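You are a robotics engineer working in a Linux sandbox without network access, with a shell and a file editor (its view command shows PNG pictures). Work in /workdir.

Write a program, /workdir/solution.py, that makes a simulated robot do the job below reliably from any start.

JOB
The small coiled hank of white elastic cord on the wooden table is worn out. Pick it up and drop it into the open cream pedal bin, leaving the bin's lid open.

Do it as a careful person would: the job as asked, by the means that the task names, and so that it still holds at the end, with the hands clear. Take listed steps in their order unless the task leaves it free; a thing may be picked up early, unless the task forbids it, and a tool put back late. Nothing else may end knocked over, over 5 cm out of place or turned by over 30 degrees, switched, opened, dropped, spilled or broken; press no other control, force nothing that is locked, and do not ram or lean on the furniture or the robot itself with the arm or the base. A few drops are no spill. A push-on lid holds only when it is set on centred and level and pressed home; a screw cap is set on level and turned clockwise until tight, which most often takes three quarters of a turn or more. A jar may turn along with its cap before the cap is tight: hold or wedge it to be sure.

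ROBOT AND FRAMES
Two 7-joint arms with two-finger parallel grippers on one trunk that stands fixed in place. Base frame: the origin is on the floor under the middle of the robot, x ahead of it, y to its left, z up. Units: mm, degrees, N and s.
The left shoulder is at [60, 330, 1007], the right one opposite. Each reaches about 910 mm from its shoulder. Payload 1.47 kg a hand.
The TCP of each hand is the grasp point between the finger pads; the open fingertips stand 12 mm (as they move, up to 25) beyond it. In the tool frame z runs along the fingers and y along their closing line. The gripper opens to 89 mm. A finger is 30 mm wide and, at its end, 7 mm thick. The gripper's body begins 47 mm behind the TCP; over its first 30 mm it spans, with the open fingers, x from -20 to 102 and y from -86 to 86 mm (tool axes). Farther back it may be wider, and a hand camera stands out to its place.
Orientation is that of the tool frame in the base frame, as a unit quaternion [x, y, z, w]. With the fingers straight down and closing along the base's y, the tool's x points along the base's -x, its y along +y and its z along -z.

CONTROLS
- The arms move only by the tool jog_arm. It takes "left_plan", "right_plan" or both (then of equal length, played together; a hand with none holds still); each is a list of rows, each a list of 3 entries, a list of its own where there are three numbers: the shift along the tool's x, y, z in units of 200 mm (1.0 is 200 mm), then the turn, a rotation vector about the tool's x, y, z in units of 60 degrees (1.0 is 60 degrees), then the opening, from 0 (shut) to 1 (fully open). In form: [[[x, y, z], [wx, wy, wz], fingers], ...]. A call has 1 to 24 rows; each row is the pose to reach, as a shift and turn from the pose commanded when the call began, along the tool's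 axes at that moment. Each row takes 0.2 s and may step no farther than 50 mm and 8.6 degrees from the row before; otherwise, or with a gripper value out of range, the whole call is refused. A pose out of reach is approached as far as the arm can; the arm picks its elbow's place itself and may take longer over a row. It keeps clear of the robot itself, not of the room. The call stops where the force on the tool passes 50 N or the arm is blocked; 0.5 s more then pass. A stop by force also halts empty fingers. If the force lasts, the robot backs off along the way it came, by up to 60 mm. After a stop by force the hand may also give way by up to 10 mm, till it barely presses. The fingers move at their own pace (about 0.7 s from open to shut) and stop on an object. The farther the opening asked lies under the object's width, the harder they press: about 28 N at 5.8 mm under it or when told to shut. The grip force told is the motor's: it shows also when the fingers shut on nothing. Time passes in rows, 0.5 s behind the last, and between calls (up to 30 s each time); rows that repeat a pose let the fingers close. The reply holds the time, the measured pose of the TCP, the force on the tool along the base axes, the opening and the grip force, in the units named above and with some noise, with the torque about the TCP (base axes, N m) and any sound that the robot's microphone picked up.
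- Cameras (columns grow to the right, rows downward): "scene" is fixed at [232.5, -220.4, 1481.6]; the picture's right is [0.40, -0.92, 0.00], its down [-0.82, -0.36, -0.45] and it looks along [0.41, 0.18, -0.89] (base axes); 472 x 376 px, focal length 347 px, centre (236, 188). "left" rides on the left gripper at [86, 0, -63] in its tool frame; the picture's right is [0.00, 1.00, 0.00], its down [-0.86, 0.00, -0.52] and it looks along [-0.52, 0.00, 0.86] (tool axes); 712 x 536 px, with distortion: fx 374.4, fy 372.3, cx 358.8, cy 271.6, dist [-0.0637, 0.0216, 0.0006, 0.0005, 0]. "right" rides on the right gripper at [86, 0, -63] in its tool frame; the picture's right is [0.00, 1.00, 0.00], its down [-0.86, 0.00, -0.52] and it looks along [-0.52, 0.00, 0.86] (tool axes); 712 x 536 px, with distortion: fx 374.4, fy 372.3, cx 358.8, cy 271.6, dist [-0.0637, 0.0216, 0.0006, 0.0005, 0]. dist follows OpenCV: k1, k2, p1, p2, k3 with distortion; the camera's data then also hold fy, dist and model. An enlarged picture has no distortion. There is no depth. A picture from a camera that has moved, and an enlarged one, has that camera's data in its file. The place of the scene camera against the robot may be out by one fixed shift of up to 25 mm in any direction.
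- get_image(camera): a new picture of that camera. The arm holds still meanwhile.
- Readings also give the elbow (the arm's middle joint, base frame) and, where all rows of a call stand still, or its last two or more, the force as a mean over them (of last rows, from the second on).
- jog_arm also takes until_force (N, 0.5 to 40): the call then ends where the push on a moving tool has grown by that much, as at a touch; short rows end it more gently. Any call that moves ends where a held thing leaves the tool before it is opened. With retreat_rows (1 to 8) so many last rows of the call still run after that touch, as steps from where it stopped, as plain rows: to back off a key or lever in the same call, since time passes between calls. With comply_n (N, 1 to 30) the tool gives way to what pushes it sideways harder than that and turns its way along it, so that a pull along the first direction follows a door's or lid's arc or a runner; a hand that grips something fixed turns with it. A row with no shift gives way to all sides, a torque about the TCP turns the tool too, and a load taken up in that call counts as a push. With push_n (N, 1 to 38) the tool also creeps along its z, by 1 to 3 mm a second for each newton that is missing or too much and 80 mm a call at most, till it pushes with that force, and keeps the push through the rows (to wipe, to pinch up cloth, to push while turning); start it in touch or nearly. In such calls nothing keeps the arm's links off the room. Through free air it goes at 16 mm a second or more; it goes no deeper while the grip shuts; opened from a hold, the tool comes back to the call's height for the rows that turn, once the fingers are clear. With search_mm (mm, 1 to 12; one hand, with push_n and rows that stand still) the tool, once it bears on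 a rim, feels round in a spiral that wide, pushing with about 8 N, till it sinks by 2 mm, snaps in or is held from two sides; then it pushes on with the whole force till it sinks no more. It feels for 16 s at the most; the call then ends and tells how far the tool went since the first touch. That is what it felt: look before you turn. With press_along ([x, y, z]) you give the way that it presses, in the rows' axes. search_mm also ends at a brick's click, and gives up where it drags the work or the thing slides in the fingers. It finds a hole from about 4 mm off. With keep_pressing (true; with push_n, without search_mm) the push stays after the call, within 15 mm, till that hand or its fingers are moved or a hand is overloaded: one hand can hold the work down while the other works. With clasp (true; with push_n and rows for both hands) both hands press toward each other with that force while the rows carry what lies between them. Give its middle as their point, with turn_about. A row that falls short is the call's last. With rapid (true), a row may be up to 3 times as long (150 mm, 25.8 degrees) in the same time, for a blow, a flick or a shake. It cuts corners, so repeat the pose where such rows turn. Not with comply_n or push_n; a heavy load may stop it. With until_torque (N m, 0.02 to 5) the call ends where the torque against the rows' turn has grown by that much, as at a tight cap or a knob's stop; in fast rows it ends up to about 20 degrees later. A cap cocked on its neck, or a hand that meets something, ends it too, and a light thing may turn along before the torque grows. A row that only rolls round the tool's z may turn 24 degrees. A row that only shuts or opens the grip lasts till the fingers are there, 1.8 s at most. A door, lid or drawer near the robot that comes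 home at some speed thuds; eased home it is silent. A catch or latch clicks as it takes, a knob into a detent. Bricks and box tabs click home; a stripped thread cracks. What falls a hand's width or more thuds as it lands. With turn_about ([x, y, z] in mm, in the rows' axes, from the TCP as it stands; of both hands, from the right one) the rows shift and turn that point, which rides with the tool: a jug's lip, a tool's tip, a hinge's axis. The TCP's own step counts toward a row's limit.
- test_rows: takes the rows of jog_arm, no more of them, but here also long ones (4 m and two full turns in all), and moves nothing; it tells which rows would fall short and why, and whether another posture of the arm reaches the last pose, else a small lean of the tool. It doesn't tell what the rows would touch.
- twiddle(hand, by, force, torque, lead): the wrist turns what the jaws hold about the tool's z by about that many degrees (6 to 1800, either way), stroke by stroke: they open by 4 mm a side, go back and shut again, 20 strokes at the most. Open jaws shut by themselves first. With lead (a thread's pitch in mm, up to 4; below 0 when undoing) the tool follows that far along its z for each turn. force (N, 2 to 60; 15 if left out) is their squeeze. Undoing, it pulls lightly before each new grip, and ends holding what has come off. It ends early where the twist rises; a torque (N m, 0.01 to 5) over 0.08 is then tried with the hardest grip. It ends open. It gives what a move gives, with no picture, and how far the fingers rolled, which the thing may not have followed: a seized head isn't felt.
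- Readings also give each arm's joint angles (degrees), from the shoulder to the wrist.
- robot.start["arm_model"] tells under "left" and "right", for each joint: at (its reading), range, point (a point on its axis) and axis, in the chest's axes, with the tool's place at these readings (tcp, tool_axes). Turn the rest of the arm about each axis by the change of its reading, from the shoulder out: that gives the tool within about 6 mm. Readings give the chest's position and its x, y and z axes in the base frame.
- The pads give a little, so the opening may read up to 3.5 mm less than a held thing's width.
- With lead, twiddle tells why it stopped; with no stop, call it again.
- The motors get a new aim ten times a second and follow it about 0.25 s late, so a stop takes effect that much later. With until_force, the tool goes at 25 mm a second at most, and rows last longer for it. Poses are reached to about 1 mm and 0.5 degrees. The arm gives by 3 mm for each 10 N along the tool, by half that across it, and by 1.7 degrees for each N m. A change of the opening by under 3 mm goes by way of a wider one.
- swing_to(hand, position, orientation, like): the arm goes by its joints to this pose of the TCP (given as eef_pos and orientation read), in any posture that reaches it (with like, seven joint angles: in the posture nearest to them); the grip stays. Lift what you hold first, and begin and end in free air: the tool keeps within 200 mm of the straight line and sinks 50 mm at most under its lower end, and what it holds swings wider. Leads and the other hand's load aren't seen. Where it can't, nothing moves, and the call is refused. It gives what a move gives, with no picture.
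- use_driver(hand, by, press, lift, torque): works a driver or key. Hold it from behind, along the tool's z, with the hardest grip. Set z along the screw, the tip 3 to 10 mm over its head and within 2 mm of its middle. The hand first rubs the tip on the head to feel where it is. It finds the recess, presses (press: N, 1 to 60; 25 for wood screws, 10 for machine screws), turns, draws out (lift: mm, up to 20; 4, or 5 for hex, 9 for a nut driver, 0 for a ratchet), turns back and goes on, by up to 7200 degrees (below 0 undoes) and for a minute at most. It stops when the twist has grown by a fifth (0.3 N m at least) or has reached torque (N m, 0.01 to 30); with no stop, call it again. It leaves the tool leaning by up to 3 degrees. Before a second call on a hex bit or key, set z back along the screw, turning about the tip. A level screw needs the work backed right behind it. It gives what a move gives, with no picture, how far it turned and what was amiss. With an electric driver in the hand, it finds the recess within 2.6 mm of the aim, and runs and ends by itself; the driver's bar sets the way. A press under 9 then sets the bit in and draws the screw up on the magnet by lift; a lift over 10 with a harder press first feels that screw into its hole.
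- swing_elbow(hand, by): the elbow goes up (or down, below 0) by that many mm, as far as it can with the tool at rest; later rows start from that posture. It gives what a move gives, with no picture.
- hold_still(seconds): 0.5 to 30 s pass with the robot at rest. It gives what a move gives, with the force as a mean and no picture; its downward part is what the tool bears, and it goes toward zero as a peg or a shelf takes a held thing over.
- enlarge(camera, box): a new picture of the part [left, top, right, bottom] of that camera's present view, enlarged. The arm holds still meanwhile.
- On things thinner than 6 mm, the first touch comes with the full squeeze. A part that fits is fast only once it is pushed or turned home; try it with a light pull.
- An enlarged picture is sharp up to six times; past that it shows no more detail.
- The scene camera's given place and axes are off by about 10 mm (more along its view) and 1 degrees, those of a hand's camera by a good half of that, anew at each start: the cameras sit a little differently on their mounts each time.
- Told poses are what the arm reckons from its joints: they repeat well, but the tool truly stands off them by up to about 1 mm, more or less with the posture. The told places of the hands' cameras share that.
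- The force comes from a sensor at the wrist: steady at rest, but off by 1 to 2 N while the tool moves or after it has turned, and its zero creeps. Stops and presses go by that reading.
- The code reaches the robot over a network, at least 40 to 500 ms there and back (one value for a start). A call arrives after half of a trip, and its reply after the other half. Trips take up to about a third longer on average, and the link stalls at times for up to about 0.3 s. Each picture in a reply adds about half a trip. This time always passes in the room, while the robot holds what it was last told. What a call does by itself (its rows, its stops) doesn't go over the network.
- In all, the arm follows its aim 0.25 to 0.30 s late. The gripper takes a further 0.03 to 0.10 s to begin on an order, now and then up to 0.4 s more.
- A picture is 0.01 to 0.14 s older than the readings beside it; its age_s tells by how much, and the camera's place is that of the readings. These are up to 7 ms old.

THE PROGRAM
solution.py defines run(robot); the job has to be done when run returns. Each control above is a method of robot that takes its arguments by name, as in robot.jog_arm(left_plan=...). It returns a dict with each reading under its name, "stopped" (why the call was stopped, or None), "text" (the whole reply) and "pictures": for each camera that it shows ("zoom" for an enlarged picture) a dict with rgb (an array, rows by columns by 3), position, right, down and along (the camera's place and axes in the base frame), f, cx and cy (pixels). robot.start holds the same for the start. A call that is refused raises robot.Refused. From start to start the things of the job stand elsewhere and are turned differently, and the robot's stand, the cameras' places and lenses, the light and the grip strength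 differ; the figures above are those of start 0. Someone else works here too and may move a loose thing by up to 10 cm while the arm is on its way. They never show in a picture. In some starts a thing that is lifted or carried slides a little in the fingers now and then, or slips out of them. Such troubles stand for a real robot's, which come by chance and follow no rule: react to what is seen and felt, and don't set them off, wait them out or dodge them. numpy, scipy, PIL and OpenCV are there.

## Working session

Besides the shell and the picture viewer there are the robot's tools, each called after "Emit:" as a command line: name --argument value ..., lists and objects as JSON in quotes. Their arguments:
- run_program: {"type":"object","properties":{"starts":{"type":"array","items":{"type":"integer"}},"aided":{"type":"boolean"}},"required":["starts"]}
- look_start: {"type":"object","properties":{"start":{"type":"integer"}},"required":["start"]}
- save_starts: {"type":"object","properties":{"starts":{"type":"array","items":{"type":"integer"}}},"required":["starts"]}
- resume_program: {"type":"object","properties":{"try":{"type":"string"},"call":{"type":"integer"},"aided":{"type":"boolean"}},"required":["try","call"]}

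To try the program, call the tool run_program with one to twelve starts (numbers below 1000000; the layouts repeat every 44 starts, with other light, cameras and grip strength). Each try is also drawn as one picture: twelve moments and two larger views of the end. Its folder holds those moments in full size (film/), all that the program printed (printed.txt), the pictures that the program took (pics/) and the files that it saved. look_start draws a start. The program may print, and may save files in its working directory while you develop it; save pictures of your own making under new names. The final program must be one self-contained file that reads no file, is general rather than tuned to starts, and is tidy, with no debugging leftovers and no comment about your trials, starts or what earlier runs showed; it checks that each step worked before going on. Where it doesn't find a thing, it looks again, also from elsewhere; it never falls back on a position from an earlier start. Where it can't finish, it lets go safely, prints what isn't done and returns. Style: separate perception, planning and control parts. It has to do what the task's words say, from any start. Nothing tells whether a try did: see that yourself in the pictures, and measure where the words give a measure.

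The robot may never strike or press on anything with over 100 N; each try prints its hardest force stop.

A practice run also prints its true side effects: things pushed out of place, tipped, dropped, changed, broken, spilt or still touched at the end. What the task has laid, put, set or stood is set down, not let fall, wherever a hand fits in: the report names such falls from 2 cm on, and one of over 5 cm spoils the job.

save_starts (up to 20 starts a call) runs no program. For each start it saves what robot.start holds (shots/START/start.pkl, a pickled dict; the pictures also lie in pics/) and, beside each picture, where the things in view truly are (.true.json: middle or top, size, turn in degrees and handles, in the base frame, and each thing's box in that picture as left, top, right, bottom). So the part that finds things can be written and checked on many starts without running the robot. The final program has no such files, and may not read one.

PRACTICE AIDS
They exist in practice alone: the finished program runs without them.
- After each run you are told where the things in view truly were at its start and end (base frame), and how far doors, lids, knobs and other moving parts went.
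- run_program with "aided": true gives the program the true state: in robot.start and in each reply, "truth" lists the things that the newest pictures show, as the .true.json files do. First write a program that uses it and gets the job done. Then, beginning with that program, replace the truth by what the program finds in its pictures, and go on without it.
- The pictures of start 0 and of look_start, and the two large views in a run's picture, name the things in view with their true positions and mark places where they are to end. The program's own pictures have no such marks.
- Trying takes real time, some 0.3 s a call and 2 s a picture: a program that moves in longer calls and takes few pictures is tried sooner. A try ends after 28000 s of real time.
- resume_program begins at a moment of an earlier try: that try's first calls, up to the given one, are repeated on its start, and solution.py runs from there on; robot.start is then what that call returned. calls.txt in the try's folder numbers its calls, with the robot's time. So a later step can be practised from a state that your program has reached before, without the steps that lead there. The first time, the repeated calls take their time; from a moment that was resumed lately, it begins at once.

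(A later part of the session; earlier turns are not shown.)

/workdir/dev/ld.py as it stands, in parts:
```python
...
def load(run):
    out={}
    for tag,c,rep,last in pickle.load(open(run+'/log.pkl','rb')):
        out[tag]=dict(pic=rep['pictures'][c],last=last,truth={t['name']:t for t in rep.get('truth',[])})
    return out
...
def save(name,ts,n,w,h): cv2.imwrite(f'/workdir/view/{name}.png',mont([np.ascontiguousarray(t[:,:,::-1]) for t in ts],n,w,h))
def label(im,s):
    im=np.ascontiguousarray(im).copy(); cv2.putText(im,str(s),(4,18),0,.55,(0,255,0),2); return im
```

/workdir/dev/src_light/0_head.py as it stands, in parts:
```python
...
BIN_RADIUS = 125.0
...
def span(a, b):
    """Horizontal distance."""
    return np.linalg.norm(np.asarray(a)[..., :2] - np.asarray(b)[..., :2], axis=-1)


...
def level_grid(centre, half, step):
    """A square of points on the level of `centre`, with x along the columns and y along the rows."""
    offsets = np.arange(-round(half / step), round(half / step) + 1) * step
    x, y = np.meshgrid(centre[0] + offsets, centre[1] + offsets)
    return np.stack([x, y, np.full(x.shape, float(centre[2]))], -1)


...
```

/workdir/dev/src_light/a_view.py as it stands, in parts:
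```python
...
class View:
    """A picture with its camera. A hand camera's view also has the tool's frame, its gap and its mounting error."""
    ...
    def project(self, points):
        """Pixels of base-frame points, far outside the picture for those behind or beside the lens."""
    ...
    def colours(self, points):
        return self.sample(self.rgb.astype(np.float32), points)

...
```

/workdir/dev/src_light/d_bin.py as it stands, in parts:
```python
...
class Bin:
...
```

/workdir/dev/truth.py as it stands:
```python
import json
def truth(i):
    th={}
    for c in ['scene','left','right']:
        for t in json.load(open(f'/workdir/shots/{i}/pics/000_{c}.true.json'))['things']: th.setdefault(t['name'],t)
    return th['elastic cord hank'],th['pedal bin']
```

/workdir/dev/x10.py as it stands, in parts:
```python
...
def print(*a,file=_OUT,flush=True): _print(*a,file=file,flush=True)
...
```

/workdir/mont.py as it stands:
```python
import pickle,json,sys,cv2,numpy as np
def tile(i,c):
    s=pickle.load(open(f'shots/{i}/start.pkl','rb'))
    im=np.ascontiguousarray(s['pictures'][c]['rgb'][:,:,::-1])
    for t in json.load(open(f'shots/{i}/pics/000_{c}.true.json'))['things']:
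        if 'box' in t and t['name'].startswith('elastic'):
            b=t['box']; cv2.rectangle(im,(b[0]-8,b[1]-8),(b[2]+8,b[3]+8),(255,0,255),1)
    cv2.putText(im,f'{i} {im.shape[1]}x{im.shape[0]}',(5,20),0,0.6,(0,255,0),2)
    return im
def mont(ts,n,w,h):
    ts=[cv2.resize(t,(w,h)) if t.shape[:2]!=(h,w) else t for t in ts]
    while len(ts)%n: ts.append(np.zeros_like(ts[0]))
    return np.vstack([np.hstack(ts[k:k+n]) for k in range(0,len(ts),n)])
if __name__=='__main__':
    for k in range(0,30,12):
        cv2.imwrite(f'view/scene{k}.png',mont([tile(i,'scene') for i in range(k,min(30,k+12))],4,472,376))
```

```bash
cd /workdir && cat src/e_terrain.py src/p_plan.py
```

```text
def hank_on_ground(view, points, around):
    """The hank in a view from above, at the height that the surface points give to the ground round it, or None."""
    hank = find_hank(view, around, 400)
    if hank is None:
        return None
    points = points[(span(points, hank.centre) < 100) & (np.abs(points[:, 2] - around[2]) < 80)]
    heights = points[span(points, hank.centre) < 40, 2]
    if len(heights) < 100:
        return None
    hank = find_hank(view, at_height(hank.centre, np.median(heights) + HANK_THICKNESS / 2), 60)
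    return hank and replace(hank, surroundings=points)


def table_plane(points, height):
    """Slopes and offset of the bare table top near this height, or None if the points show too little of it."""
    flat = points[np.abs(points[:, 2] - height) < 30][::7]
    if len(flat) < 4000:
        return None
    terms = np.c_[flat[:, :2], np.ones(len(flat))]
    errors = flat[:, 2] - np.percentile(flat[:, 2], 25)
    for tolerance in (5, 4, 3, 3, 2):
        close = np.abs(errors) < tolerance
        plane = np.linalg.lstsq(terms[close], flat[close, 2], rcond=None)[0]
        errors = flat[:, 2] - terms @ plane
    return plane


def table_level(points, hank):
    """Height of the bare table top at the hank, which may lie higher, on something else."""
    plane = table_plane(points, hank.ground)
    return hank.ground if plane is None else float(hank.centre[:2] @ plane[:2] + plane[2])


def levelled(points, table_height):
    """The points, set so that the table top is level and at this height if they show enough of it."""
    plane = table_plane(points, table_height)
    return points if plane is None else points + (table_height - points[:, :2] @ plane[:2] - plane[2])[:, None] * UP


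class Terrain:
    """A height map of the room in front of the robot; everything counts as solid down to the floor."""
    CELL = 10.0
    CORNER = np.array([0.0, -1000.0])
    SHAPE = (140, 200)
    OWN_TRUNK = 210.0  # what lies behind this x is the robot itself

    def __init__(self, clouds, bin_, table_height):
        self.bin, self.tight_spot = bin_, None
        self.cells = np.stack([*(np.indices(self.SHAPE) * self.CELL + self.CORNER[:, None, None]),
                               np.full(self.SHAPE, table_height)], -1)
        self.top = np.zeros(self.SHAPE)
        self.bare = np.zeros(self.SHAPE, bool)
        for points in clouds:
            self._add(levelled(points[points[:, 0] > self.OWN_TRUNK], table_height), table_height)
        self.table = self._convex_part(np.abs(self.top - table_height) < 25)
        self.top[self.table] = np.maximum(self.top[self.table], table_height)
        self.bare = ndimage.binary_closing(self.bare, iterations=3) & self.table & (self.top < table_height + 8)
        for edge in (bin_.rim, bin_.lid_edge):
            np.maximum.at(self.top, self.index(edge), edge[:, 2])
        self._sphere_floors = {}

    def index(self, points):
        cells = np.round((np.asarray(points)[..., :2] - self.CORNER) / self.CELL).astype(int)
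        return tuple(np.clip(cells[..., axis], 0, self.SHAPE[axis] - 1) for axis in (0, 1))

    def _add(self, points, table_height):
        """Enter one cloud, apart from the bin, whose shape is known."""
        points = points[(span(points, self.bin.centre) > 220) | (points[:, 2] > LID_LEVEL + BIN_RADIUS + 50)]
        cell = np.ravel_multi_index(self.index(points), self.SHAPE)
        order = np.lexsort((-points[:, 2], cell))
        cells, first, count = np.unique(cell[order], return_index=True, return_counts=True)
        cells, tops = cells[count > 8], points[order[first[count > 8] + 8], 2]
        self.top.flat[cells] = np.maximum(self.top.flat[cells], tops)
        self.bare.flat[cells] |= np.abs(tops - table_height) < 5

    def _convex_part(self, mask):
        labels, count = ndimage.label(ndimage.binary_opening(mask))
        hull = np.zeros(self.SHAPE, np.uint8)
        if count:
            largest = labels == 1 + np.bincount(labels.ravel())[1:].argmax()
            cv2.fillConvexPoly(hull, cv2.convexHull(cv2.findNonZero(largest.astype(np.uint8))), 1)
        return hull > 0

    def _lowest_centres(self, radius):
        if radius not in self._sphere_floors:
            reach = int(radius / self.CELL)
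            squares = radius ** 2 - (self.CELL ** 2 * (np.indices((2 * reach + 1,) * 2) - reach) ** 2).sum(0)
            self._sphere_floors[radius] = ndimage.grey_dilation(self.top, footprint=squares > 0,
                                                                structure=np.sqrt(np.abs(squares)))
        return self._sphere_floors[radius]

    def clears(self, centres, radius):
        """Which spheres of this radius stay off everything; round the tight spot they give up most of their margin."""
        cells, heights = self.index(centres), centres[..., 2]
        clear = heights > self._lowest_centres(radius)[cells]
        if self.tight_spot is not None:
            clear |= (span(centres, self.tight_spot) < 100) & (heights > self._lowest_centres(radius - 15)[cells])
        return clear

    def depth_in(self, region):
        return ndimage.distance_transform_edt(region) * self.CELL

    def slip_risk(self):
        """How bad it is if the hank slips above each cell: harmless on bare table or in the bin, worst on the floor."""
        risk = np.interp(self.depth_in(self.table), (10, 60), (1.0, 0.06)) + 0.15 * (self.table & ~self.bare)
        return np.where(span(self.cells, self.bin.centre) < BIN_RADIUS - 30, 0.06, risk)


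# ------------------------------------------------------------------------------------------------ planning

WRIST_BEHIND_TIP = 272.0
WRIST_OFFSET = 76.0  # of the wrist joint from the tool's axis
WRIST_REACH = (230.0, 647.0)  # from the shoulder
MOST_TWIST = 125.0  # of the heading against the arm's own direction

# Spheres round the hand, with a margin: middle from the fingertips along the tool's axes, and radius.
FINGER_SPHERE = ((0, 0, -25), 35)
HAND_SPHERES = [((0, 30, -75), 40), ((0, -30, -75), 40), ((86, 0, -91), 55), ((50, 0, -125), 55),
                ((0, 0, -135), 65), ((0, 0, -205), 85), ((0, 0, -WRIST_BEHIND_TIP), 85)]
# Round wrist and forearm: middle from the wrist joint toward the shoulder and outward, and radius.
WRIST_SPHERES = [(0, 0, 90), (0, 55, 80), (80, 55, 75), (80, 0, 85), (160, 25, 90), (240, 0, 90)]

HEADINGS, TILTS = np.meshgrid(np.arange(-204, 205, 6.0), np.arange(0, 56, 5.0), indexing="ij")
TURN_COSTS = 0.004 * np.hypot(*(np.indices((3, 3)) - 1))
# How poorly the hank sits between the pads, by the angle of their closing line from the tail's normal.
SEAT_COSTS = np.array([(-90, 3.4), (-75, 4.2), (-60, 4.2), (-44, 2.6), (-28, 1.0), (-12, 0.15), (0, 0.0), (12, 0.3),
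                       (30, 1.3), (45, 2.6), (58, 2.1), (76, 2.1), (90, 3.4)])
# How far behind the hank's outermost points the lowest corner of the pads is set, by their tilt.
CORNER_LEADS = np.array([(0, 12.0), (5, 7.0), (15, 3.5), (30, 1.5), (55, -1.0)])
NEVER = 1e6
STRIDE = 44.0
GROUND_CLEARANCE = 1.5  # of the fingertips before they feel for the ground
CARRY_HEIGHT = 45.0  # and while they carry
LOWEST_RELEASE = BIN_HEIGHT + 35
ABOVE_LID = LID_LEVEL + BIN_RADIUS + 40
RUN_UP = 60.0  # from the last halt to the table's edge
RELAY_COST = 0.3  # small, for only a good hold should leave the table
LOOK_HEIGHT = 1075.0  # of the fingertips, above all that stands in the room

WORK_MIDDLE, WORK_RADIUS = np.array([650.0, 0.0, 0.0]), 800.0
SEARCH_PLACES = [np.array([x, y, 0.0]) for y in (150, -250, 550) for x in (750, 450)]


@dataclass
class Plan:
    """Poses from above the hank to where it is let go: over the bin or, for a relay, above a spot on the table."""
    hand: str
    poses: list
    cost: float
    next_hand: str = None  # the hand that takes over after a relay
    crossing: tuple = None  # which of the poses is the last halt over the table, and which the first over the bin


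def unit(vectors):
    return vectors / np.linalg.norm(vectors, axis=-1, keepdims=True)


def wrist_joint(hand, pose):
    """Its place, and the direction along its axis in which the forearm bulges."""
    along = pose.axes[..., 2]
    behind = pose.tip - WRIST_BEHIND_TIP * along
    axis = unit(np.cross(along, SHOULDERS[hand] - behind))
    return behind + WRIST_OFFSET * np.cross(axis, along), SIDES[hand] * axis


def stretch(hand, pose):
    return np.linalg.norm(wrist_joint(hand, pose)[0] - SHOULDERS[hand], axis=-1)


def in_reach(hand, pose, spare=0.0):
    length, twist = stretch(hand, pose), np.abs(pose.heading - bearing(SHOULDERS[hand], pose.tip))
    return (length > WRIST_REACH[0]) & (length < WRIST_REACH[1] - spare) & (twist < MOST_TWIST)


def in_the_clear(hand, pose, terrain, touching=False):
    """Whether hand and forearm stay off the room; `touching` leaves the fingers out."""
    axes, (wrist, outward) = pose.axes, wrist_joint(hand, pose)
    inward = unit(SHOULDERS[hand] - wrist)
    spheres = [(pose.tip + axes @ middle, radius) for middle, radius in HAND_SPHERES + [FINGER_SPHERE] * (not touching)]
    spheres += [(wrist + back * inward + aside * outward, radius) for back, aside, radius in WRIST_SPHERES]
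    return np.all([terrain.clears(centres, radius) for centres, radius in spheres], axis=0)


def strides(*corners):
    """Points along straight legs between the corners, at most one stride apart."""
    points = [corners[0]]
    for a, b in zip(corners, corners[1:]):
        points += list(np.linspace(a, b, int(np.ceil(np.linalg.norm(b - a) / STRIDE - 1e-6)) + 1)[1:])
    return points


def paced(poses, stride):
    """The poses after the first, filled in so that no step is longer than the stride or turns too far."""
    steps = []
    for a, b in zip(poses, poses[1:]):
        length, turn = np.linalg.norm(b.frame.origin - a.frame.origin), np.hypot(b.heading - a.heading, b.tilt - a.tilt)
        for share in np.linspace(0, 1, int(max(length / stride, turn / 7.9)) + 2)[1:]:
            steps.append(Pose(a.tip + share * (b.tip - a.tip), a.heading + share * (b.heading - a.heading),
                              a.tilt + share * (b.tilt - a.tilt)))
    return steps


def cost_off(heading, tilt):
    """A cost for every orientation that grows with its difference from the given one."""
    return np.hypot(HEADINGS - heading, TILTS - tilt)


class Course:
    """The cheapest way to turn the tool while its tip passes through given points, in reach and in the clear.

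    `end_costs[i]` is the cost of ending at point i in each orientation, `wait_costs[i]` that of turning there.
    """

    def __init__(self, hand, tips, terrain, end_costs, wait_costs):
        self.tips, self.end_costs, self.wait_costs = tips, end_costs, wait_costs
        self.costs = [np.full(HEADINGS.shape, NEVER)] * (len(tips) + 1)
        for i in reversed(range(len(tips))):
            poses = Pose(tips[i], HEADINGS, TILTS)
            barred = NEVER * ~(in_reach(hand, poses) & in_the_clear(hand, poses, terrain))
            cost, last = np.maximum(np.minimum(end_costs[i], self._after_turn(self.costs[i + 1])), barred), None
            while not np.array_equal(cost, last):
                cost, last = np.maximum(np.minimum(cost, self._after_turn(cost) + wait_costs[i]), barred), cost
            self.costs[i] = cost

    @staticmethod
    def _after_turn(cost):
        return ndimage.grey_erosion(cost, structure=-TURN_COSTS, mode="constant", cval=NEVER)

    def best(self, start_costs):
        """The poses and the cost of the cheapest course, or (None, NEVER)."""
        totals = start_costs + self.costs[0]
        if totals.min() >= NEVER:
            return None, NEVER
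        i, (row, column), poses = 0, np.unravel_index(totals.argmin(), totals.shape), []
        while True:
            poses.append(Pose(self.tips[i], HEADINGS[row, column], TILTS[row, column]))
            if np.broadcast_to(self.end_costs[i], totals.shape)[row, column] <= self.costs[i][row, column]:
                return poses, float(totals.min())
            options = np.array([np.pad(cost, 1, constant_values=NEVER)[row:row + 3, column:column + 3] + TURN_COSTS
                                for cost in (self.costs[i] + self.wait_costs[i], self.costs[i + 1])])
            advance, down, right = np.unravel_index(options.argmin(), options.shape)
            i, row, column = i + advance, row + down - 1, column + right - 1


def plan_travel(hand, start, goal, terrain):
    """Poses that take the hand from one pose to another, going up and down at the lower end as steeply as it can."""
    low, high = sorted((start.tip, goal.tip), key=lambda tip: tip[2])
    for share in (0.7, 0.35, 0.0):
        tips = strides(start.tip, low + share * (high[2] - low[2]) * UP, goal.tip)
        end_costs = [NEVER] * (len(tips) - 1) + [cost_off(goal.heading, goal.tilt)]
        course = Course(hand, tips, terrain, end_costs, [0.02] * len(tips))
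        poses, cost = course.best(cost_off(start.heading, start.tilt))
        if cost < 25:
            return poses[1:-1] + [goal]
    return None


def way_back(poses, here):
    """The poses that were passed on the way here, last first."""
    marks = np.array([pose.frame.carry((100, 0, 0)) for pose in [here, *poses]])  # off the axis, so that turns count
    nearest = np.linalg.norm(marks[1:] - marks[0], axis=1).argmin()
    return poses[nearest::-1]


def nearest_hand(place):
    return min(SHOULDERS, key=lambda hand: span(SHOULDERS[hand], place))


def parking_pose(hand):
    return Pose(np.array([330.0, 600.0 * SIDES[hand], LOOK_HEIGHT]), 45.0 * SIDES[hand], 0.0)


def overhead_pose(hand, target):
    """A pose from which the hand camera looks straight down, as nearly above the target as the arm reaches."""
    heading = bearing(SHOULDERS[hand], target)
    distances = np.arange(max(span(SHOULDERS[hand], target) - 50, 340), 250, -10)
    tips = (at_height(SHOULDERS[hand] + distance * level(heading), LOOK_HEIGHT) for distance in distances)
    return next(pose for pose in (Pose(tip, heading, 30.0) for tip in tips) if in_reach(hand, pose, spare=44))


def stereo_poses(hand, target):
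    pose = overhead_pose(hand, target)
    return [replace(pose, tip=pose.tip + aside * level(pose.heading + 90)) for aside in (30, -30)]


def plan_rise(hand, start, terrain):
    """Poses up to the look height: round what is known to stand there, else straight up and within reach."""
    way = terrain and plan_travel(hand, start, overhead_pose(hand, start.tip), terrain)
    shoulder = SHOULDERS[hand]
    top = shoulder + min(span(shoulder, start.tip), 480) * level(bearing(shoulder, start.tip))
    return way or [replace(start, tip=at_height(top, LOOK_HEIGHT))]


def grasp_pose(hank, heading, tilt):
    """The pose just clear of the ground in which the lowest parts of the pads face the hank's outermost points."""
    ahead, across = level(heading), level(heading + 90)
    outline = hank.outline - hank.centre
    along, depth = ahead @ outline.T, across @ outline.T
    middle = (depth.max(-1) + depth.min(-1)) / 2
    weights = [np.exp(side * depth / 0.7) for side in (1, -1)]
    contact = sum((weight * along).sum(-1) / weight.sum(-1) for weight in weights) / 2
    corner = contact - np.interp(tilt, *CORNER_LEADS.T)
    pose = Pose(at_height(hank.centre, hank.ground + GROUND_CLEARANCE), heading, tilt)
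    offset = middle[..., None] * across + corner[..., None] * ahead + FINGER_WIDTH / 2 * pose.axes[..., 0]
    return replace(pose, tip=pose.tip + offset)


def footing_cost(poses, hank, terrain):
    """How badly the ends of the open fingers would stand on something beside the hank, or off the table."""
    ends = np.array([poses.tip + poses.axes @ (x, y, 0) for x in np.linspace(-18, 18, 7) for y in (-38, -26, 26, 38)])
    steps = np.interp(hank.relief(ends), (4.5, 8, 100), (0, 13, 105))  # low relief is noise; steps get a margin
    overlap = (steps - (ends[..., 2] - hank.ground).clip(min=0)).max(0)
    return 0.4 * overlap.clip(0, 15) + 0.3 * (terrain.top[terrain.index(ends)] < hank.ground - 20).mean(0)


def grasp_costs(hand, hank, terrain, missed=()):
    """For each orientation: how poorly the pads would hold the hank, NEVER where the hand can't get there."""
    poses = grasp_pose(hank, HEADINGS, TILTS)
    off_tail = wrap(hank.side * (HEADINGS + 90 - hank.yaw) - TAIL_NORMAL, 180)
    costs = np.interp(off_tail, *SEAT_COSTS.T) + footing_cost(poses, hank, terrain)
    costs += 0.7 * (TILTS / 30) ** 2 + np.abs(HEADINGS - bearing(SHOULDERS[hand], hank.centre)) / 500
    for miss in missed:
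        costs += (np.abs(wrap(HEADINGS - miss.heading, 180)) < 9) + 0.3 * (np.abs(TILTS - miss.tilt) < 8)
    costs += np.interp(stretch(hand, poses) - WRIST_REACH[1], (-10, 0), (0, 0.5))
    return np.where(in_reach(hand, poses) & in_the_clear(hand, poses, terrain, touching=True), costs, NEVER)


def safest_turning_point(start, goal, terrain, last_leg_cost):
    """The point well on the table to carry the hank through so that a slip on the way does the least harm."""
    risk = terrain.slip_risk()
    options = np.vstack([terrain.cells[terrain.depth_in(terrain.table) >= RUN_UP], start])
    shares = np.linspace(0, 1, 30)[:, None, None]
    totals = sum(risk[terrain.index(end + shares * (options - end))].mean(0) * span(options, end)
                 for end in (start, goal))
    return at_height(options[(totals + last_leg_cost * span(options, goal)).argmin()], start[2])


def routes_to_bin(start, terrain):
    """Ways to the bin: last halt, end of the level run, arrival above the mouth, and a cost. Low arrivals are best."""
    centre = terrain.bin.centre
    halts = [(safest_turning_point(start, centre, terrain, 0.6), 0.0)] * bool(terrain.table[terrain.index(start)])
    for halt, halt_cost in halts + [(start, 0.5)]:
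        for drop in [centre, *(centre + 45 * level(np.arange(0, 360, 60.0)))]:
            above = at_height(drop, start[2])
            knee = halt + (above - halt) * min(2 * STRIDE / span(above, halt), 0.5)
            for share in (0.0, 0.5, 1.0):
                arrival = at_height(drop, ABOVE_LID + share * (start[2] - ABOVE_LID))
                yield halt, knee, arrival, halt_cost + span(drop, centre) / 150 + 0.4 * share


def plan_drop(hand, start, start_costs, terrain):
    """The best way from `start` to a low release over the bin's mouth."""
    risk, best = terrain.slip_risk(), None
    for halt, knee, arrival, route_cost in sorted(routes_to_bin(start, terrain), key=lambda route: route[-1]):
        if best and best.cost < route_cost + start_costs.min():
            break
        tips = strides(start, halt, knee, arrival, at_height(arrival, LOWEST_RELEASE))
        fall_costs = np.interp([tip[2] for tip in tips], (LOWEST_RELEASE, 500, 600, 800), (0, 0.6, 2.5, 8))
        end_costs = [cost + TILTS / 400 if span(tip, arrival) < 1 else NEVER for tip, cost in zip(tips, fall_costs)]
        wait_costs = [0.01 + 0.2 * risk[terrain.index(tip)] + 0.03 * (not terrain.table[terrain.index(tip)])
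                      for tip in tips]
        poses, cost = Course(hand, tips, terrain, end_costs, wait_costs).best(start_costs)
        if poses and not (best and best.cost < cost + route_cost):
            at_halt, at_bin = (np.flatnonzero([span(pose.tip, end) < 1 for pose in poses]) for end in (halt, arrival))
            best = Plan(hand, poses, cost + route_cost, crossing=(at_halt[-1], at_bin[0]))
    return best


def plan_relay(hank, start, grasps, terrain):
    """The best way to lay the hank on bare table, where a hand that gets low at the bin can take it well."""
    hand = min(grasps, key=lambda name: grasps[name].min())
    room = terrain.depth_in(terrain.bare)
    spots, cramped = terrain.cells[room > 50], (90 - room[room > 50]).clip(min=0)
    if grasps[hand].min() >= NEVER or not len(spots):
        return None
    first = np.unravel_index(grasps[hand].argmin(), HEADINGS.shape)
    start_costs = np.where(grasps[hand] == grasps[hand][first], 0, NEVER)
    plans = []
    for taker, shoulder in SHOULDERS.items():
        spot = spots[(span(spots, shoulder).clip(min=600) + 0.3 * span(spots, terrain.bin.centre) + cramped).argmin()]
        facing = bearing(shoulder, spot)
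        moved = Hank(at_height(spot, hank.centre[2]), facing + 90 - hank.side * TAIL_NORMAL, hank.side)
        above = at_height(spot, start[2])
        onward = plan_drop(taker, above, grasp_costs(taker, moved, terrain), terrain)
        askew = np.abs(wrap(hank.yaw + HEADINGS - HEADINGS[first] - moved.yaw, 180))
        tips = strides(start, safest_turning_point(start, above, terrain, 0.01), above)
        end_costs = [NEVER] * (len(tips) - 1) + [askew / 60 + np.abs(TILTS - TILTS[first]) / 10]
        poses, cost = Course(hand, tips, terrain, end_costs, [0.01] * len(tips)).best(start_costs)
        if onward and poses:
            plans.append(Plan(hand, poses, RELAY_COST + cost + onward.cost, taker))
    return min(plans, key=lambda plan: plan.cost, default=None)


def plan_job(hank, terrain, ready_hand, missed, may_relay):
    """The best plan for the hank as it lies, or None; the hand that is already there is preferred."""
    start = at_height(hank.centre, hank.ground + CARRY_HEIGHT)
    grasps = {hand: grasp_costs(hand, hank, terrain, missed) + 0.15 * (hand != ready_hand) for hand in SHOULDERS}
    plans = [plan_drop(hand, start, costs, terrain) for hand, costs in grasps.items() if costs.min() < NEVER]
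    if may_relay and all(plan is None or plan.cost > RELAY_COST for plan in plans):
        plans.append(plan_relay(hank, start, grasps, terrain))
    return min((plan for plan in plans if plan), key=lambda plan: plan.cost, default=None)
```

```bash
cd /workdir && cat src/r_arm.py; cat dev/dbg.py dev/lib.py dev/summ.py
```

```text
# ------------------------------------------------------------------------------------------------- control

FIRM_GRIP = 6.0  # N
GRIP_STIFFNESS = 3.3  # N for each mm that the asked gap lies under the hank's width
SLACK_GRIP = 1.0
GRAZING_FORCE = 0.6
SETTLING_TIME = 1.2


class Halt(Exception):
    """The job can't go on; the message says why."""


def enlarged(robot, camera, view, points):
    """A view of the part of a camera's present view that shows these points, at most six times enlarged."""
    pixels = view.project(points).reshape(-1, 2)
    half = view.size / 2 * np.clip((np.ptp(pixels, axis=0) / view.size).max(), 1 / 6, 1)
    middle = np.clip((pixels.min(0) + pixels.max(0)) / 2, half, view.size - half)
    reply = robot.enlarge(camera=camera, box=[int(edge) for edge in (*(middle - half), *(middle + half))])
    return View(reply["pictures"]["zoom"], view.tool, view.gap, view.shift)


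class Arm:
    """One arm with its gripper and camera."""

    def __init__(self, robot, hand):
        self.robot, self.hand, self.readings = robot, hand, robot.start
        self.aim, self.asked_gap = self.frame, OPEN_GAP
        camera = View(robot.start["pictures"][hand]).frame
        self.tool_in_camera = camera.inverse.then(self.frame)
        self.camera_shift, self.finger_views = np.zeros(3), []

    def read(self, name):
        return np.array(self.readings[f"{self.hand}_{name}"], float)

    @property
    def frame(self):
        return Frame(self.read("eef_pos"), Rotation.from_quat(self.read("orientation")).as_matrix())

    @property
    def pose(self):
        """The pose that the arm aims at; the last joint tells on which turn its heading lies."""
        _, across, along = self.aim.axes.T
        rough = bearing(SHOULDERS[self.hand], self.aim.origin) + SIDES[self.hand] * self.read("joint angles")[6]
        heading = rough + wrap(np.degrees(np.arctan2(across[0], -across[1])) - rough)
        tilt = np.degrees(np.arctan2(along @ level(heading), -along[2]))
        return Pose(self.aim.carry((0, 0, TIP_SHUT)), heading, tilt)

    def _arrived(self, readings, aim):
        """Take in the outcome of a move and tell whether it reached its aim."""
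        self.readings = readings
        arrived = not readings["stopped"] and np.linalg.norm(self.frame.origin - aim.origin) < 10
        self.aim = aim if arrived else self.frame
        return arrived

    def _jog(self, frames, **options):
        steps = [self.aim.inverse.then(frame) for frame in frames]
        rows = [[(step.origin / 200).tolist(), (Rotation.from_matrix(step.axes).as_rotvec(degrees=True) / 60).tolist(),
                 self.asked_gap / FULL_GAP] for step in steps]
        try:
            return self._arrived(self.robot.jog_arm(**{f"{self.hand}_plan": rows}, **options), frames[-1])
        except self.robot.Refused:
            return False

    def settle(self):
        """Let the arm come to rest; later moves are reckoned from where it really is."""
        self.readings = self.robot.hold_still(seconds=SETTLING_TIME)
        self.aim = self.frame

    def follow(self, poses, stride=47.0, **options):
        """Move through the poses and tell whether the last one was reached."""
        frames = [pose.frame for pose in paced([self.pose, *poses], stride)]
        return all(self._jog(frames[first:first + 24], **options) for first in range(0, len(frames), 24))

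    def dash(self, poses):
        """Move briskly through poses that lie a stride apart, the first of them being the present one."""
        return self._jog([pose.frame for pose in [*poses[3:-1:3], poses[-1], poses[-1]]], rapid=True)

    def swing(self, pose):
        """Go through free air to the pose, in an elbow-up posture."""
        side, frame = SIDES[self.hand], pose.frame
        direction = float(bearing(SHOULDERS[self.hand], frame.origin))
        posture = [-side * direction, 15, 0, 105, 0, 55, float(side * wrap(pose.heading - direction))]
        try:
            readings = self.robot.swing_to(hand=self.hand, position=frame.origin.tolist(), like=posture,
                                           orientation=Rotation.from_matrix(frame.axes).as_quat().tolist())
        except self.robot.Refused:
            return self.follow([pose])
        return self._arrived(readings, frame)

    def rise(self, terrain=None):
        """Go up to the height where the hand is clear of everything."""
        pose = self.pose
        if pose.tip[2] < LOOK_HEIGHT - 20 and not self.follow(plan_rise(self.hand, pose, terrain)):
            raise Halt(f"the {self.hand} hand can't get clear")

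    def park(self, terrain=None):
        """Take the hand out of the other one's way and out of the scene camera's view."""
        parked = parking_pose(self.hand)
        if np.linalg.norm(self.pose.tip - parked.tip) > 20:
            self.rise(terrain)
            if not self.swing(parked):
                raise Halt(f"the {self.hand} hand can't be parked")

    def touch_down(self):
        """Sink gently from about the carrying height; return the height of the ground that is felt, or None."""
        self.follow([self.pose.raised(-CARRY_HEIGHT - 24)], stride=3.0, until_force=3)
        if not self.readings["stopped"]:
            return None
        return self.frame.carry((-FINGER_WIDTH / 2, 0, tip_beyond(self.read("finger_gap"))))[2]

    def set_gap(self, gap):
        self.asked_gap = float(gap)
        self._jog([self.aim] * 3)

    def _graze(self, free):
        """Sink in small steps until the fingertips barely touch; `free` is the upward force that is read in the air."""
        for step, most in ((-0.4, 16), (0.3, 6)):
            for _ in range(most):
                if (self.read("force")[2] - free > GRAZING_FORCE) == (step < 0):
                    break
                self._jog([self.pose.raised(step).frame] * 3)

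    def pinch(self, pose, width):
        """From a pose just off the ground, seat something about this wide between the pads and grip it firmly."""
        self.follow([pose])
        self.settle()
        self.follow([pose])
        self.set_gap(width + 10)
        free, gap = self.read("force")[2], width - 1.5
        self._graze(free)
        for _ in range(16):
            self.set_gap(gap + 4)  # small steps would be lost in the gripper's play
            self.set_gap(gap)
            force = self.read("grip_force")
            if self.read("force")[2] - free > 4 * GRAZING_FORCE:
                self.follow([self.pose.raised(0.4)])
            elif force > FIRM_GRIP:
                return True
            gap += np.clip((force - FIRM_GRIP - 1) / GRIP_STIFFNESS, -1.2, 0)
            if self.read("finger_gap") < np.clip(width - 5, 15.5, 21):
                break
        return False

    def holds(self):
        """Whether something is between the pads; a slack grip is read a second time."""
        if self.read("grip_force") < SLACK_GRIP:
            self._jog([self.aim] * 2)
        return self.read("grip_force") >= SLACK_GRIP

    def look(self, at_rest=True):
        """A picture from the hand's camera, whose place is corrected by the opened fingers that it shows."""
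        if at_rest:
            self.settle()
        view = View(self.robot.get_image(camera=self.hand)["pictures"][self.hand], gap=self.read("finger_gap"))
        view.tool = view.frame.then(self.tool_in_camera)
        if abs(view.gap - OPEN_GAP) < 1:
            self.finger_views = self.finger_views[-2:] + [view]
            shift = mounting_error(self.finger_views)
            self.camera_shift = self.camera_shift if shift is None else shift
        view.shift = self.camera_shift
        return view




# ======================= DEBUG (not part of the final program)
import pickle, time
np.set_printoptions(precision=1, suppress=True, linewidth=200)
_LOG=[]; _TR=open('trace.txt','w')
def _t(*a): print(*a,file=_TR,flush=True)
def _short(v):
    if isinstance(v,Hank): return f'Hank({v.centre} yaw {wrap(v.yaw):.0f} side {v.side} sc {v.score:.2f})'
    if isinstance(v,Pose): return f'Pose({v.tip} {v.heading:.0f} {v.tilt:.0f})'
    if isinstance(v,Plan): return f'Plan({v.hand}>{v.next_hand} cost {v.cost:.2f} n {len(v.poses)} {_short(v.poses[0])}..{_short(v.poses[-1])})'
    if isinstance(v,Bin): return f'Bin({v.centre} {v.lid_side})'
    if isinstance(v,Arm): return v.hand
    if isinstance(v,(list,tuple)): return '['+', '.join(_short(x) for x in v)+']' if len(v)<4 else f'[{len(v)}: ..{_short(v[-1])}]'
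    if isinstance(v,np.ndarray): return str(v) if v.size<8 else f'arr{v.shape}'
    if isinstance(v,(float,np.floating)): return f'{v:.1f}'
    if isinstance(v,(View,Terrain,Job)): return ''
    return str(v)
_D=[0]
def _trace(f,name,pre=False,keep=False):
    def g(*a,**k):
        s=f"{'  '*_D[0]}{name}({', '.join(x for x in map(_short,a) if x)})"
        if pre: _t(s+' ...')
        _D[0]+=1
        try: r=f(*a,**k)
        finally: _D[0]-=1
        _t((f"{'  '*_D[0]}{name}" if pre else s)+' -> '+_short(r))
        if keep: _LOG.append((name,[x.__dict__ if isinstance(x,(Hank,Terrain)) else None for x in a][0:1],None))
        return r
    return g
for _n in ['find_hank','confirm_bin','bin_mouths','plan_job','plan_travel','table_level','band_shows_in','cord_has_come_into']: globals()[_n]=_trace(globals()[_n],_n)
for _n in ['survey','find_bin','look_for_hank','pick_up','set_down','relay','drop','bin_still_there','shows_in_bin']: setattr(Job,_n,_trace(getattr(Job,_n),_n,True))
for _n in ['follow','dash','touch_down','pinch','holds']: setattr(Arm,_n,_trace(getattr(Arm,_n),_n))
class _Spy:
    def __init__(s,r): s.r=r; s.start=r.start; s.Refused=r.Refused; s.n=0; s.last={k:v for k,v in r.start.items() if k!='pictures'}
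    def __getattr__(s,name):
        def call(**k):
            s.n+=1
            try: L=getattr(s.r,name)(**k)
            except s.r.Refused as e: _t('  '*_D[0]+f'#{s.n} {name} REFUSED {e}'); raise
            if name in('get_image','enlarge'):
                _LOG.append((s.n,name,k,L,s.last)); _t('  '*_D[0]+f"#{s.n} {name} {k} "+' '.join(f"T[{t['name'][:3]} {t.get('centre')} {t.get('yaw')}]" for t in L.get('truth',[]) if t['name'][:3] in('ela','ped')))
            else:
                s.last={a:b for a,b in L.items() if a!='pictures'}
                h=s.h=k.get('hand') or ([a[:-5] for a in k if a.endswith('_plan')]+[s.__dict__.get('h','left')])[0]
                ex=[l for l in L['text'].split('\n') if not l.startswith(('left_','right_','chest','time_s')) and 'joints allow' not in l]
                _t('  '*_D[0]+f"#{s.n} t{L['time_s']} {name} {h} n{len(k.get(h+'_plan',[]))} {L[h+'_eef_pos']} ask {k[h+'_plan'][-1][2]*88.9 if h+'_plan' in k else 0:.1f} gap {L[h+'_finger_gap']} gf {L[h+'_grip_force']} F {L[h+'_force']} el {np.round(L[h+'_elbow'])} {(L['stopped'] or '')[:70]} {[e for e in ex if not e.startswith('stopped')] or ''}")
            return L
        return call
_run=run
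def run(robot):
    try: _run(_Spy(robot))
    finally: pickle.dump(_LOG,open('log.pkl','wb'))
_PL=[]; _pj=plan_job
def plan_job(hank,terrain,*a):
    p=_pj(hank,terrain,*a)
    _PL.append(dict(hank=dict(hank.__dict__),terrain={k:v for k,v in terrain.__dict__.items() if k not in('bin','_sphere_floors')},bin=dict(terrain.bin.__dict__),args=[a[0]],poses=p and [dict(q.__dict__) for q in p.poses]))
    pickle.dump(_PL,open('plans.pkl','wb')); return p
from ld import *
import time
for f in sorted(glob.glob('/workdir/src/[0a-q]*.py')): exec(compile(open(f).read(),f,'exec'))
def Tool(last,h): return Frame(np.array(last[h+'_eef_pos']),Rotation.from_quat(last[h+'_orientation']).as_matrix())
def V(d,h=None,shift=(0,0,0)): return View(d['pic'],Tool(d['last'],h) if h else None,d['last'][h+'_finger_gap'] if h else 55,shift)
HK='elastic cord hank'
def draw(T,plan=None,hank=None,s=3):
    c=cv2.applyColorMap(np.interp(T.top,[0,700,740,770,1000],[0,70,100,180,255]).astype(np.uint8),cv2.COLORMAP_TURBO)[:,:,::-1].copy()
    c[T.table&~T.bare]=c[T.table&~T.bare]*.6
    c=cv2.resize(c,None,fx=s,fy=s,interpolation=cv2.INTER_NEAREST)
    px=lambda p:(int((p[1]-T.CORNER[1]+5)/10*s),int((p[0]-T.CORNER[0]+5)/10*s))
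    if plan:
        for p in plan.poses: cv2.line(c,px(p.tip),px(p.tip+level(p.heading)*(15+p.tilt*2)),(255,255,255),1); cv2.circle(c,px(p.tip),2,(255,0,0),-1)
    return np.ascontiguousarray(c[::-1,::-1][20*s:-10*s,15*s:-30*s])
import re,sys,glob
for n in sys.argv[1:]:
  for r in sorted(glob.glob(f'/workdir/runs/{int(n):03d}_start*'),key=lambda r:int(r.split('start')[1])):
    L=open(r+'/trace.txt').read().split('\n'); o=[]; last=''
    for l in L:
        s=l.strip()
        if 'jog_arm' in s: last=re.search(r'gap (\S+) gf (\S+)',s).expand(r'\1/\2')
        if s.startswith('plan_job'):
            m=re.search(r'Plan\((\w)\w*>(\w)\w* cost (\S+) n \d+ Pose\(\[[^]]*\] (\S+) (\S+)\)\.\.Pose\(\[.*?([\d.]+) *\] (\S+) (\S+)\)',s)
            o.append(f'\n     '+','.join(x.split('.')[0] for x in re.search(r'Hank\(\[([^]]*)',s)[1].split())+f' {m[1]}{"" if m[2]=="N" else ">"+m[2]} c{m[3]} h{m[4]} t{m[5]} z{float(m[6]):.0f} t{m[8][:-1]}' if m else 'NOPLAN')
        for k,v in (('pick_up -> False','PICKFAIL'),('drop -> False','DROPFAIL'),('drop -> True','ok'),('bin_still_there -> False','BINMOVED'),('shows_in_bin -> False','notinbin')):
            if s.startswith(k): o.append(v)
        if s.startswith(('band_shows','cord_has')): o.append(s[:4]+'+-'[s.endswith('False')])
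        if s.startswith('pinch('): o.append(f'pinch {last}'+'!'*s.endswith('False'))
        if s.startswith('touch_down') and s.endswith('None'): o.append('NOTOUCH')
        if s.startswith('plan_travel') and s.endswith('None'): o.append('NOTRAVEL')
        if 'REFUSED' in s: o.append('REFUSED')
        if 'held thing left' in s: o.append('LEFT@'+re.search(r'\[[^]]*\]',s)[0])
        elif 'stopped' in s and 'force on the tool changed' not in s: o.append('STOP:'+s[s.index('stopped'):][:70])
        if s.startswith('follow') and s.endswith('False') and 'stopped' not in prev: o.append('SHORT')
        if re.match(r'find_hank.* 28\.5\]',s): o.append('('+s[-8:].strip(')')+')')
        if 'leant' in s: o.append('LEANT:'+s[s.index('leant')-20:][:60])
        prev=s
    print(r.split('/')[-1],f"surveys {sum('survey(' in l for l in L)}",' '.join(o))
```

```bash
cd /workdir && cat dev/ld.py; grep -n "band_shows\|cord_has\|enlarge\|shows_in_bin\|held thing" runs/053_start0/trace.txt; echo; grep -n "find_hank\|look_for\|held thing\|survey(" runs/053_start101/trace.txt | tail -50; echo; cat runs/053_start101/printed.txt; ls runs/053_start101
```

```text
import pickle,glob,numpy as np,cv2,sys
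sys.path.insert(0,'/workdir'); sys.path.insert(0,'/workdir/dev')
from mont import mont
from truth import truth
np.set_printoptions(precision=1,suppress=True,linewidth=200)
def load(run):
    out={}
    for tag,c,rep,last in pickle.load(open(run+'/log.pkl','rb')):
        out[tag]=dict(pic=rep['pictures'][c],last=last,truth={t['name']:t for t in rep.get('truth',[])})
    return out
def runs(*ns):
    return sorted(((int(r.split('start')[1]),r) for n in ns for r in glob.glob(f'/workdir/runs/{n:03d}_start*')))
def save(name,ts,n,w,h): cv2.imwrite(f'/workdir/view/{name}.png',mont([np.ascontiguousarray(t[:,:,::-1]) for t in ts],n,w,h))
def label(im,s):
    im=np.ascontiguousarray(im).copy(); cv2.putText(im,str(s),(4,18),0,.55,(0,255,0),2); return im
34:  #22 enlarge {'camera': 'right', 'box': [286, 207, 413, 303]} 
39:  #25 enlarge {'camera': 'scene', 'box': [243, 0, 322, 62]} 
41:  #26 enlarge {'camera': 'scene', 'box': [160, 99, 239, 162]} 
106:    #64 t99.2 jog_arm left n14 [652.4, -66.0, 819.2] ask 23.3 gap 26.0 gf 0.7 F [-1.4, -2.2, 0.7] el [ 292.  212. 1152.] stopped in row 8 (left hand): the held thing left the tool; the comman ['heard: thud']
126:  shows_in_bin() ...
139:    #83 enlarge {'camera': 'right', 'box': [286, 209, 412, 304]} 
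140:    band_shows_in(Bin([ 518. -220.  345.] 342.0)) -> False
141:    cord_has_come_into(Bin([ 518. -220.  345.] 342.0)) -> True
142:  shows_in_bin -> True

36:look_for_hank() ...
40:  find_hank([770.  48. 750.], 40) -> Hank([774.5  52.7 750. ] yaw 98 side 1 sc 0.86)
41:  survey(left, [774.5  52.7 750. ]) ...
50:  find_hank([774.5  52.7 750. ], 400) -> Hank([757.4  61.2 750. ] yaw 98 side 1 sc 0.81)
51:  find_hank([757.4  61.2 748. ], 60) -> Hank([757.8  61.3 748. ] yaw 98 side 1 sc 0.81)
53:  survey(left, [611.1  44.4 719.2]) ...
62:look_for_hank -> Hank([757.8  61.3 748. ] yaw 98 side 1 sc 0.81)
64:survey(right, [757.8  61.3 748. ]) ...
80:  find_hank([757.8  61.3 748. ], 40) -> Hank([758.2  57.5 748. ] yaw 98 side 1 sc 0.82)
88:  find_hank([758.2  57.5 753.4], 40) -> Hank([760.8  59.1 753.4] yaw 98 side 1 sc 0.83)
133:look_for_hank() ...
134:  survey(right, [630.    0.  750.2]) ...
146:  find_hank([630.    0.  750.2], 400) -> Hank([615.   -0.4 750.2] yaw 52 side 1 sc 0.78)
147:  find_hank([615.   -0.4 754.4], 60) -> Hank([615.4  -0.7 754.4] yaw 52 side 1 sc 0.78)
148:look_for_hank -> Hank([615.4  -0.7 754.4] yaw 52 side 1 sc 0.78)
156:  find_hank([615.4  -0.7 754.4], 40) -> Hank([620.4  -3.6 754.4] yaw 52 side 1 sc 0.78)
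164:  find_hank([620.4  -3.6 753.5], 40) -> Hank([621.2  -4.1 753.5] yaw 52 side 1 sc 0.78)
202:look_for_hank() ...
203:  survey(right, [700.  -80.  749.3]) ...
215:  find_hank([700.  -80.  749.3], 400) -> Hank([686.  -83.6 749.3] yaw 56 side 1 sc 0.79)
216:  find_hank([686.  -83.6 747.4], 60) -> Hank([685.8 -83.  747.4] yaw 56 side 1 sc 0.79)
217:look_for_hank -> Hank([685.8 -83.  747.4] yaw 56 side 1 sc 0.79)
225:  find_hank([685.8 -83.  747.4], 40) -> Hank([687.  -88.8 747.4] yaw 56 side 1 sc 0.73)
233:  find_hank([687.  -88.8 753.5], 40) -> Hank([692.  -87.2 753.5] yaw 56 side 1 sc 0.69)
259:    #149 t263.3 jog_arm right n10 [732.2, -200.7, 810.7] ask 23.1 gap 22.9 gf 0.0 F [0.8, -1.5, -0.4] el [ 274. -268. 1205.] stopped in row 7 (right hand): the held thing left the tool; the comma 
265:look_for_hank() ...
266:  survey(right, [685.8 -83.  755.4]) ...
278:  find_hank([685.8 -83.  755.4], 400) -> None
280:    survey(right, [ 722. -292.  345.]) ...
298:  find_hank([ 754.  -182.   755.4], 40) -> None
300:  find_hank([ 716.  -276.   755.4], 40) -> None
302:  find_hank([ 658.  -184.   755.4], 40) -> None
304:  find_hank([ 738.  -270.   755.4], 40) -> None
306:  find_hank([ 682.  -238.   755.4], 40) -> None
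308:  find_hank([194.   84.  755.4], 40) -> None
309:  survey(left, [750.  150.  755.4]) ...
318:  find_hank([750.  150.  755.4], 400) -> None
319:  survey(left, [450.  150.  755.4]) ...
328:  find_hank([450.  150.  755.4], 400) -> None
329:  survey(right, [ 750.  -250.   755.4]) ...
339:  find_hank([ 750.  -250.   755.4], 400) -> None
340:  survey(right, [ 450.  -250.   755.4]) ...
349:  find_hank([ 450.  -250.   755.4], 400) -> Hank([ 733.5 -167.9  755.4] yaw -68 side -1 sc 0.73)
350:  find_hank([ 733.5 -167.9  737.6], 60) -> Hank([ 745.6 -163.4  737.6] yaw -68 side -1 sc 0.73)
351:  survey(right, [ 745.6 -163.4  737.6]) ...
360:  find_hank([ 745.6 -163.4  737.6], 400) -> None
361:  survey(left, [750.  550.  755.4]) ...
371:  find_hank([750.  550.  755.4], 400) -> None
372:  survey(left, [450.  550.  755.4]) ...
381:  find_hank([450.  550.  755.4], 400) -> None

Not done: putting the hank into the bin, because the hank was found neither on the table nor in the bin.
calls.txt
film
film.png
log.pkl
pics
plans.pkl
printed.txt
solution.py
trace.txt
```

```bash
cd /workdir/dev && cat > t31.py <<'E'
from lib import *
L={e[0]:e for e in pickle.load(open('/workdir/runs/053_start0/log.pkl','rb')) if isinstance(e[0],int)}
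ims=[label(L[n][3]['pictures']['zoom']['rgb'],n) for n in (22,83)]
b=Bin(np.array([518.,-220,345]),342.)
vs=[View(L[n][3]['pictures']['zoom']) for n in (22,83)]
grid = level_grid(b.bottom, BIN_RADIUS, 1.0)
old, new = (cv2.GaussianBlur(np.log(view.colours(grid).mean(2) + 8), (0, 0), 1.0) for view in vs)
gain = new - cv2.dilate(old, np.ones((5, 5))) - np.median(new - old)
inside=(span(grid, b.bottom) < BIN_RADIUS - 5)
print(np.count_nonzero(inside&(gain>.2)))
g=np.clip(np.dstack([gain*600,old*50,old*50]),0,255).astype(np.uint8)
ims=[(255*(i/255.)**.5).astype(np.uint8) for i in ims]
save('a',ims+[g],3,600,450)
L={e[0]:e for e in pickle.load(open('/workdir/runs/053_start101/log.pkl','rb')) if isinstance(e[0],int)}
ims=[]
for n,e in L.items():
    if n>149 and e[1]=='get_image':
        c=e[2]['camera']; v=View(e[3]['pictures'][c]); p=v.project(np.array([742,-171,757.])).astype(int)
        if 30<p[0]<v.size[0]-30 and 30<p[1]<v.size[1]-30:
            ims.append(label(cv2.resize(v.rgb[p[1]-30:p[1]+30,p[0]-30:p[0]+30],(300,300),interpolation=cv2.INTER_CUBIC),f'{n} {c}'))
save('b',ims,5,300,300)
E
python t31.py
```

```text
535
```

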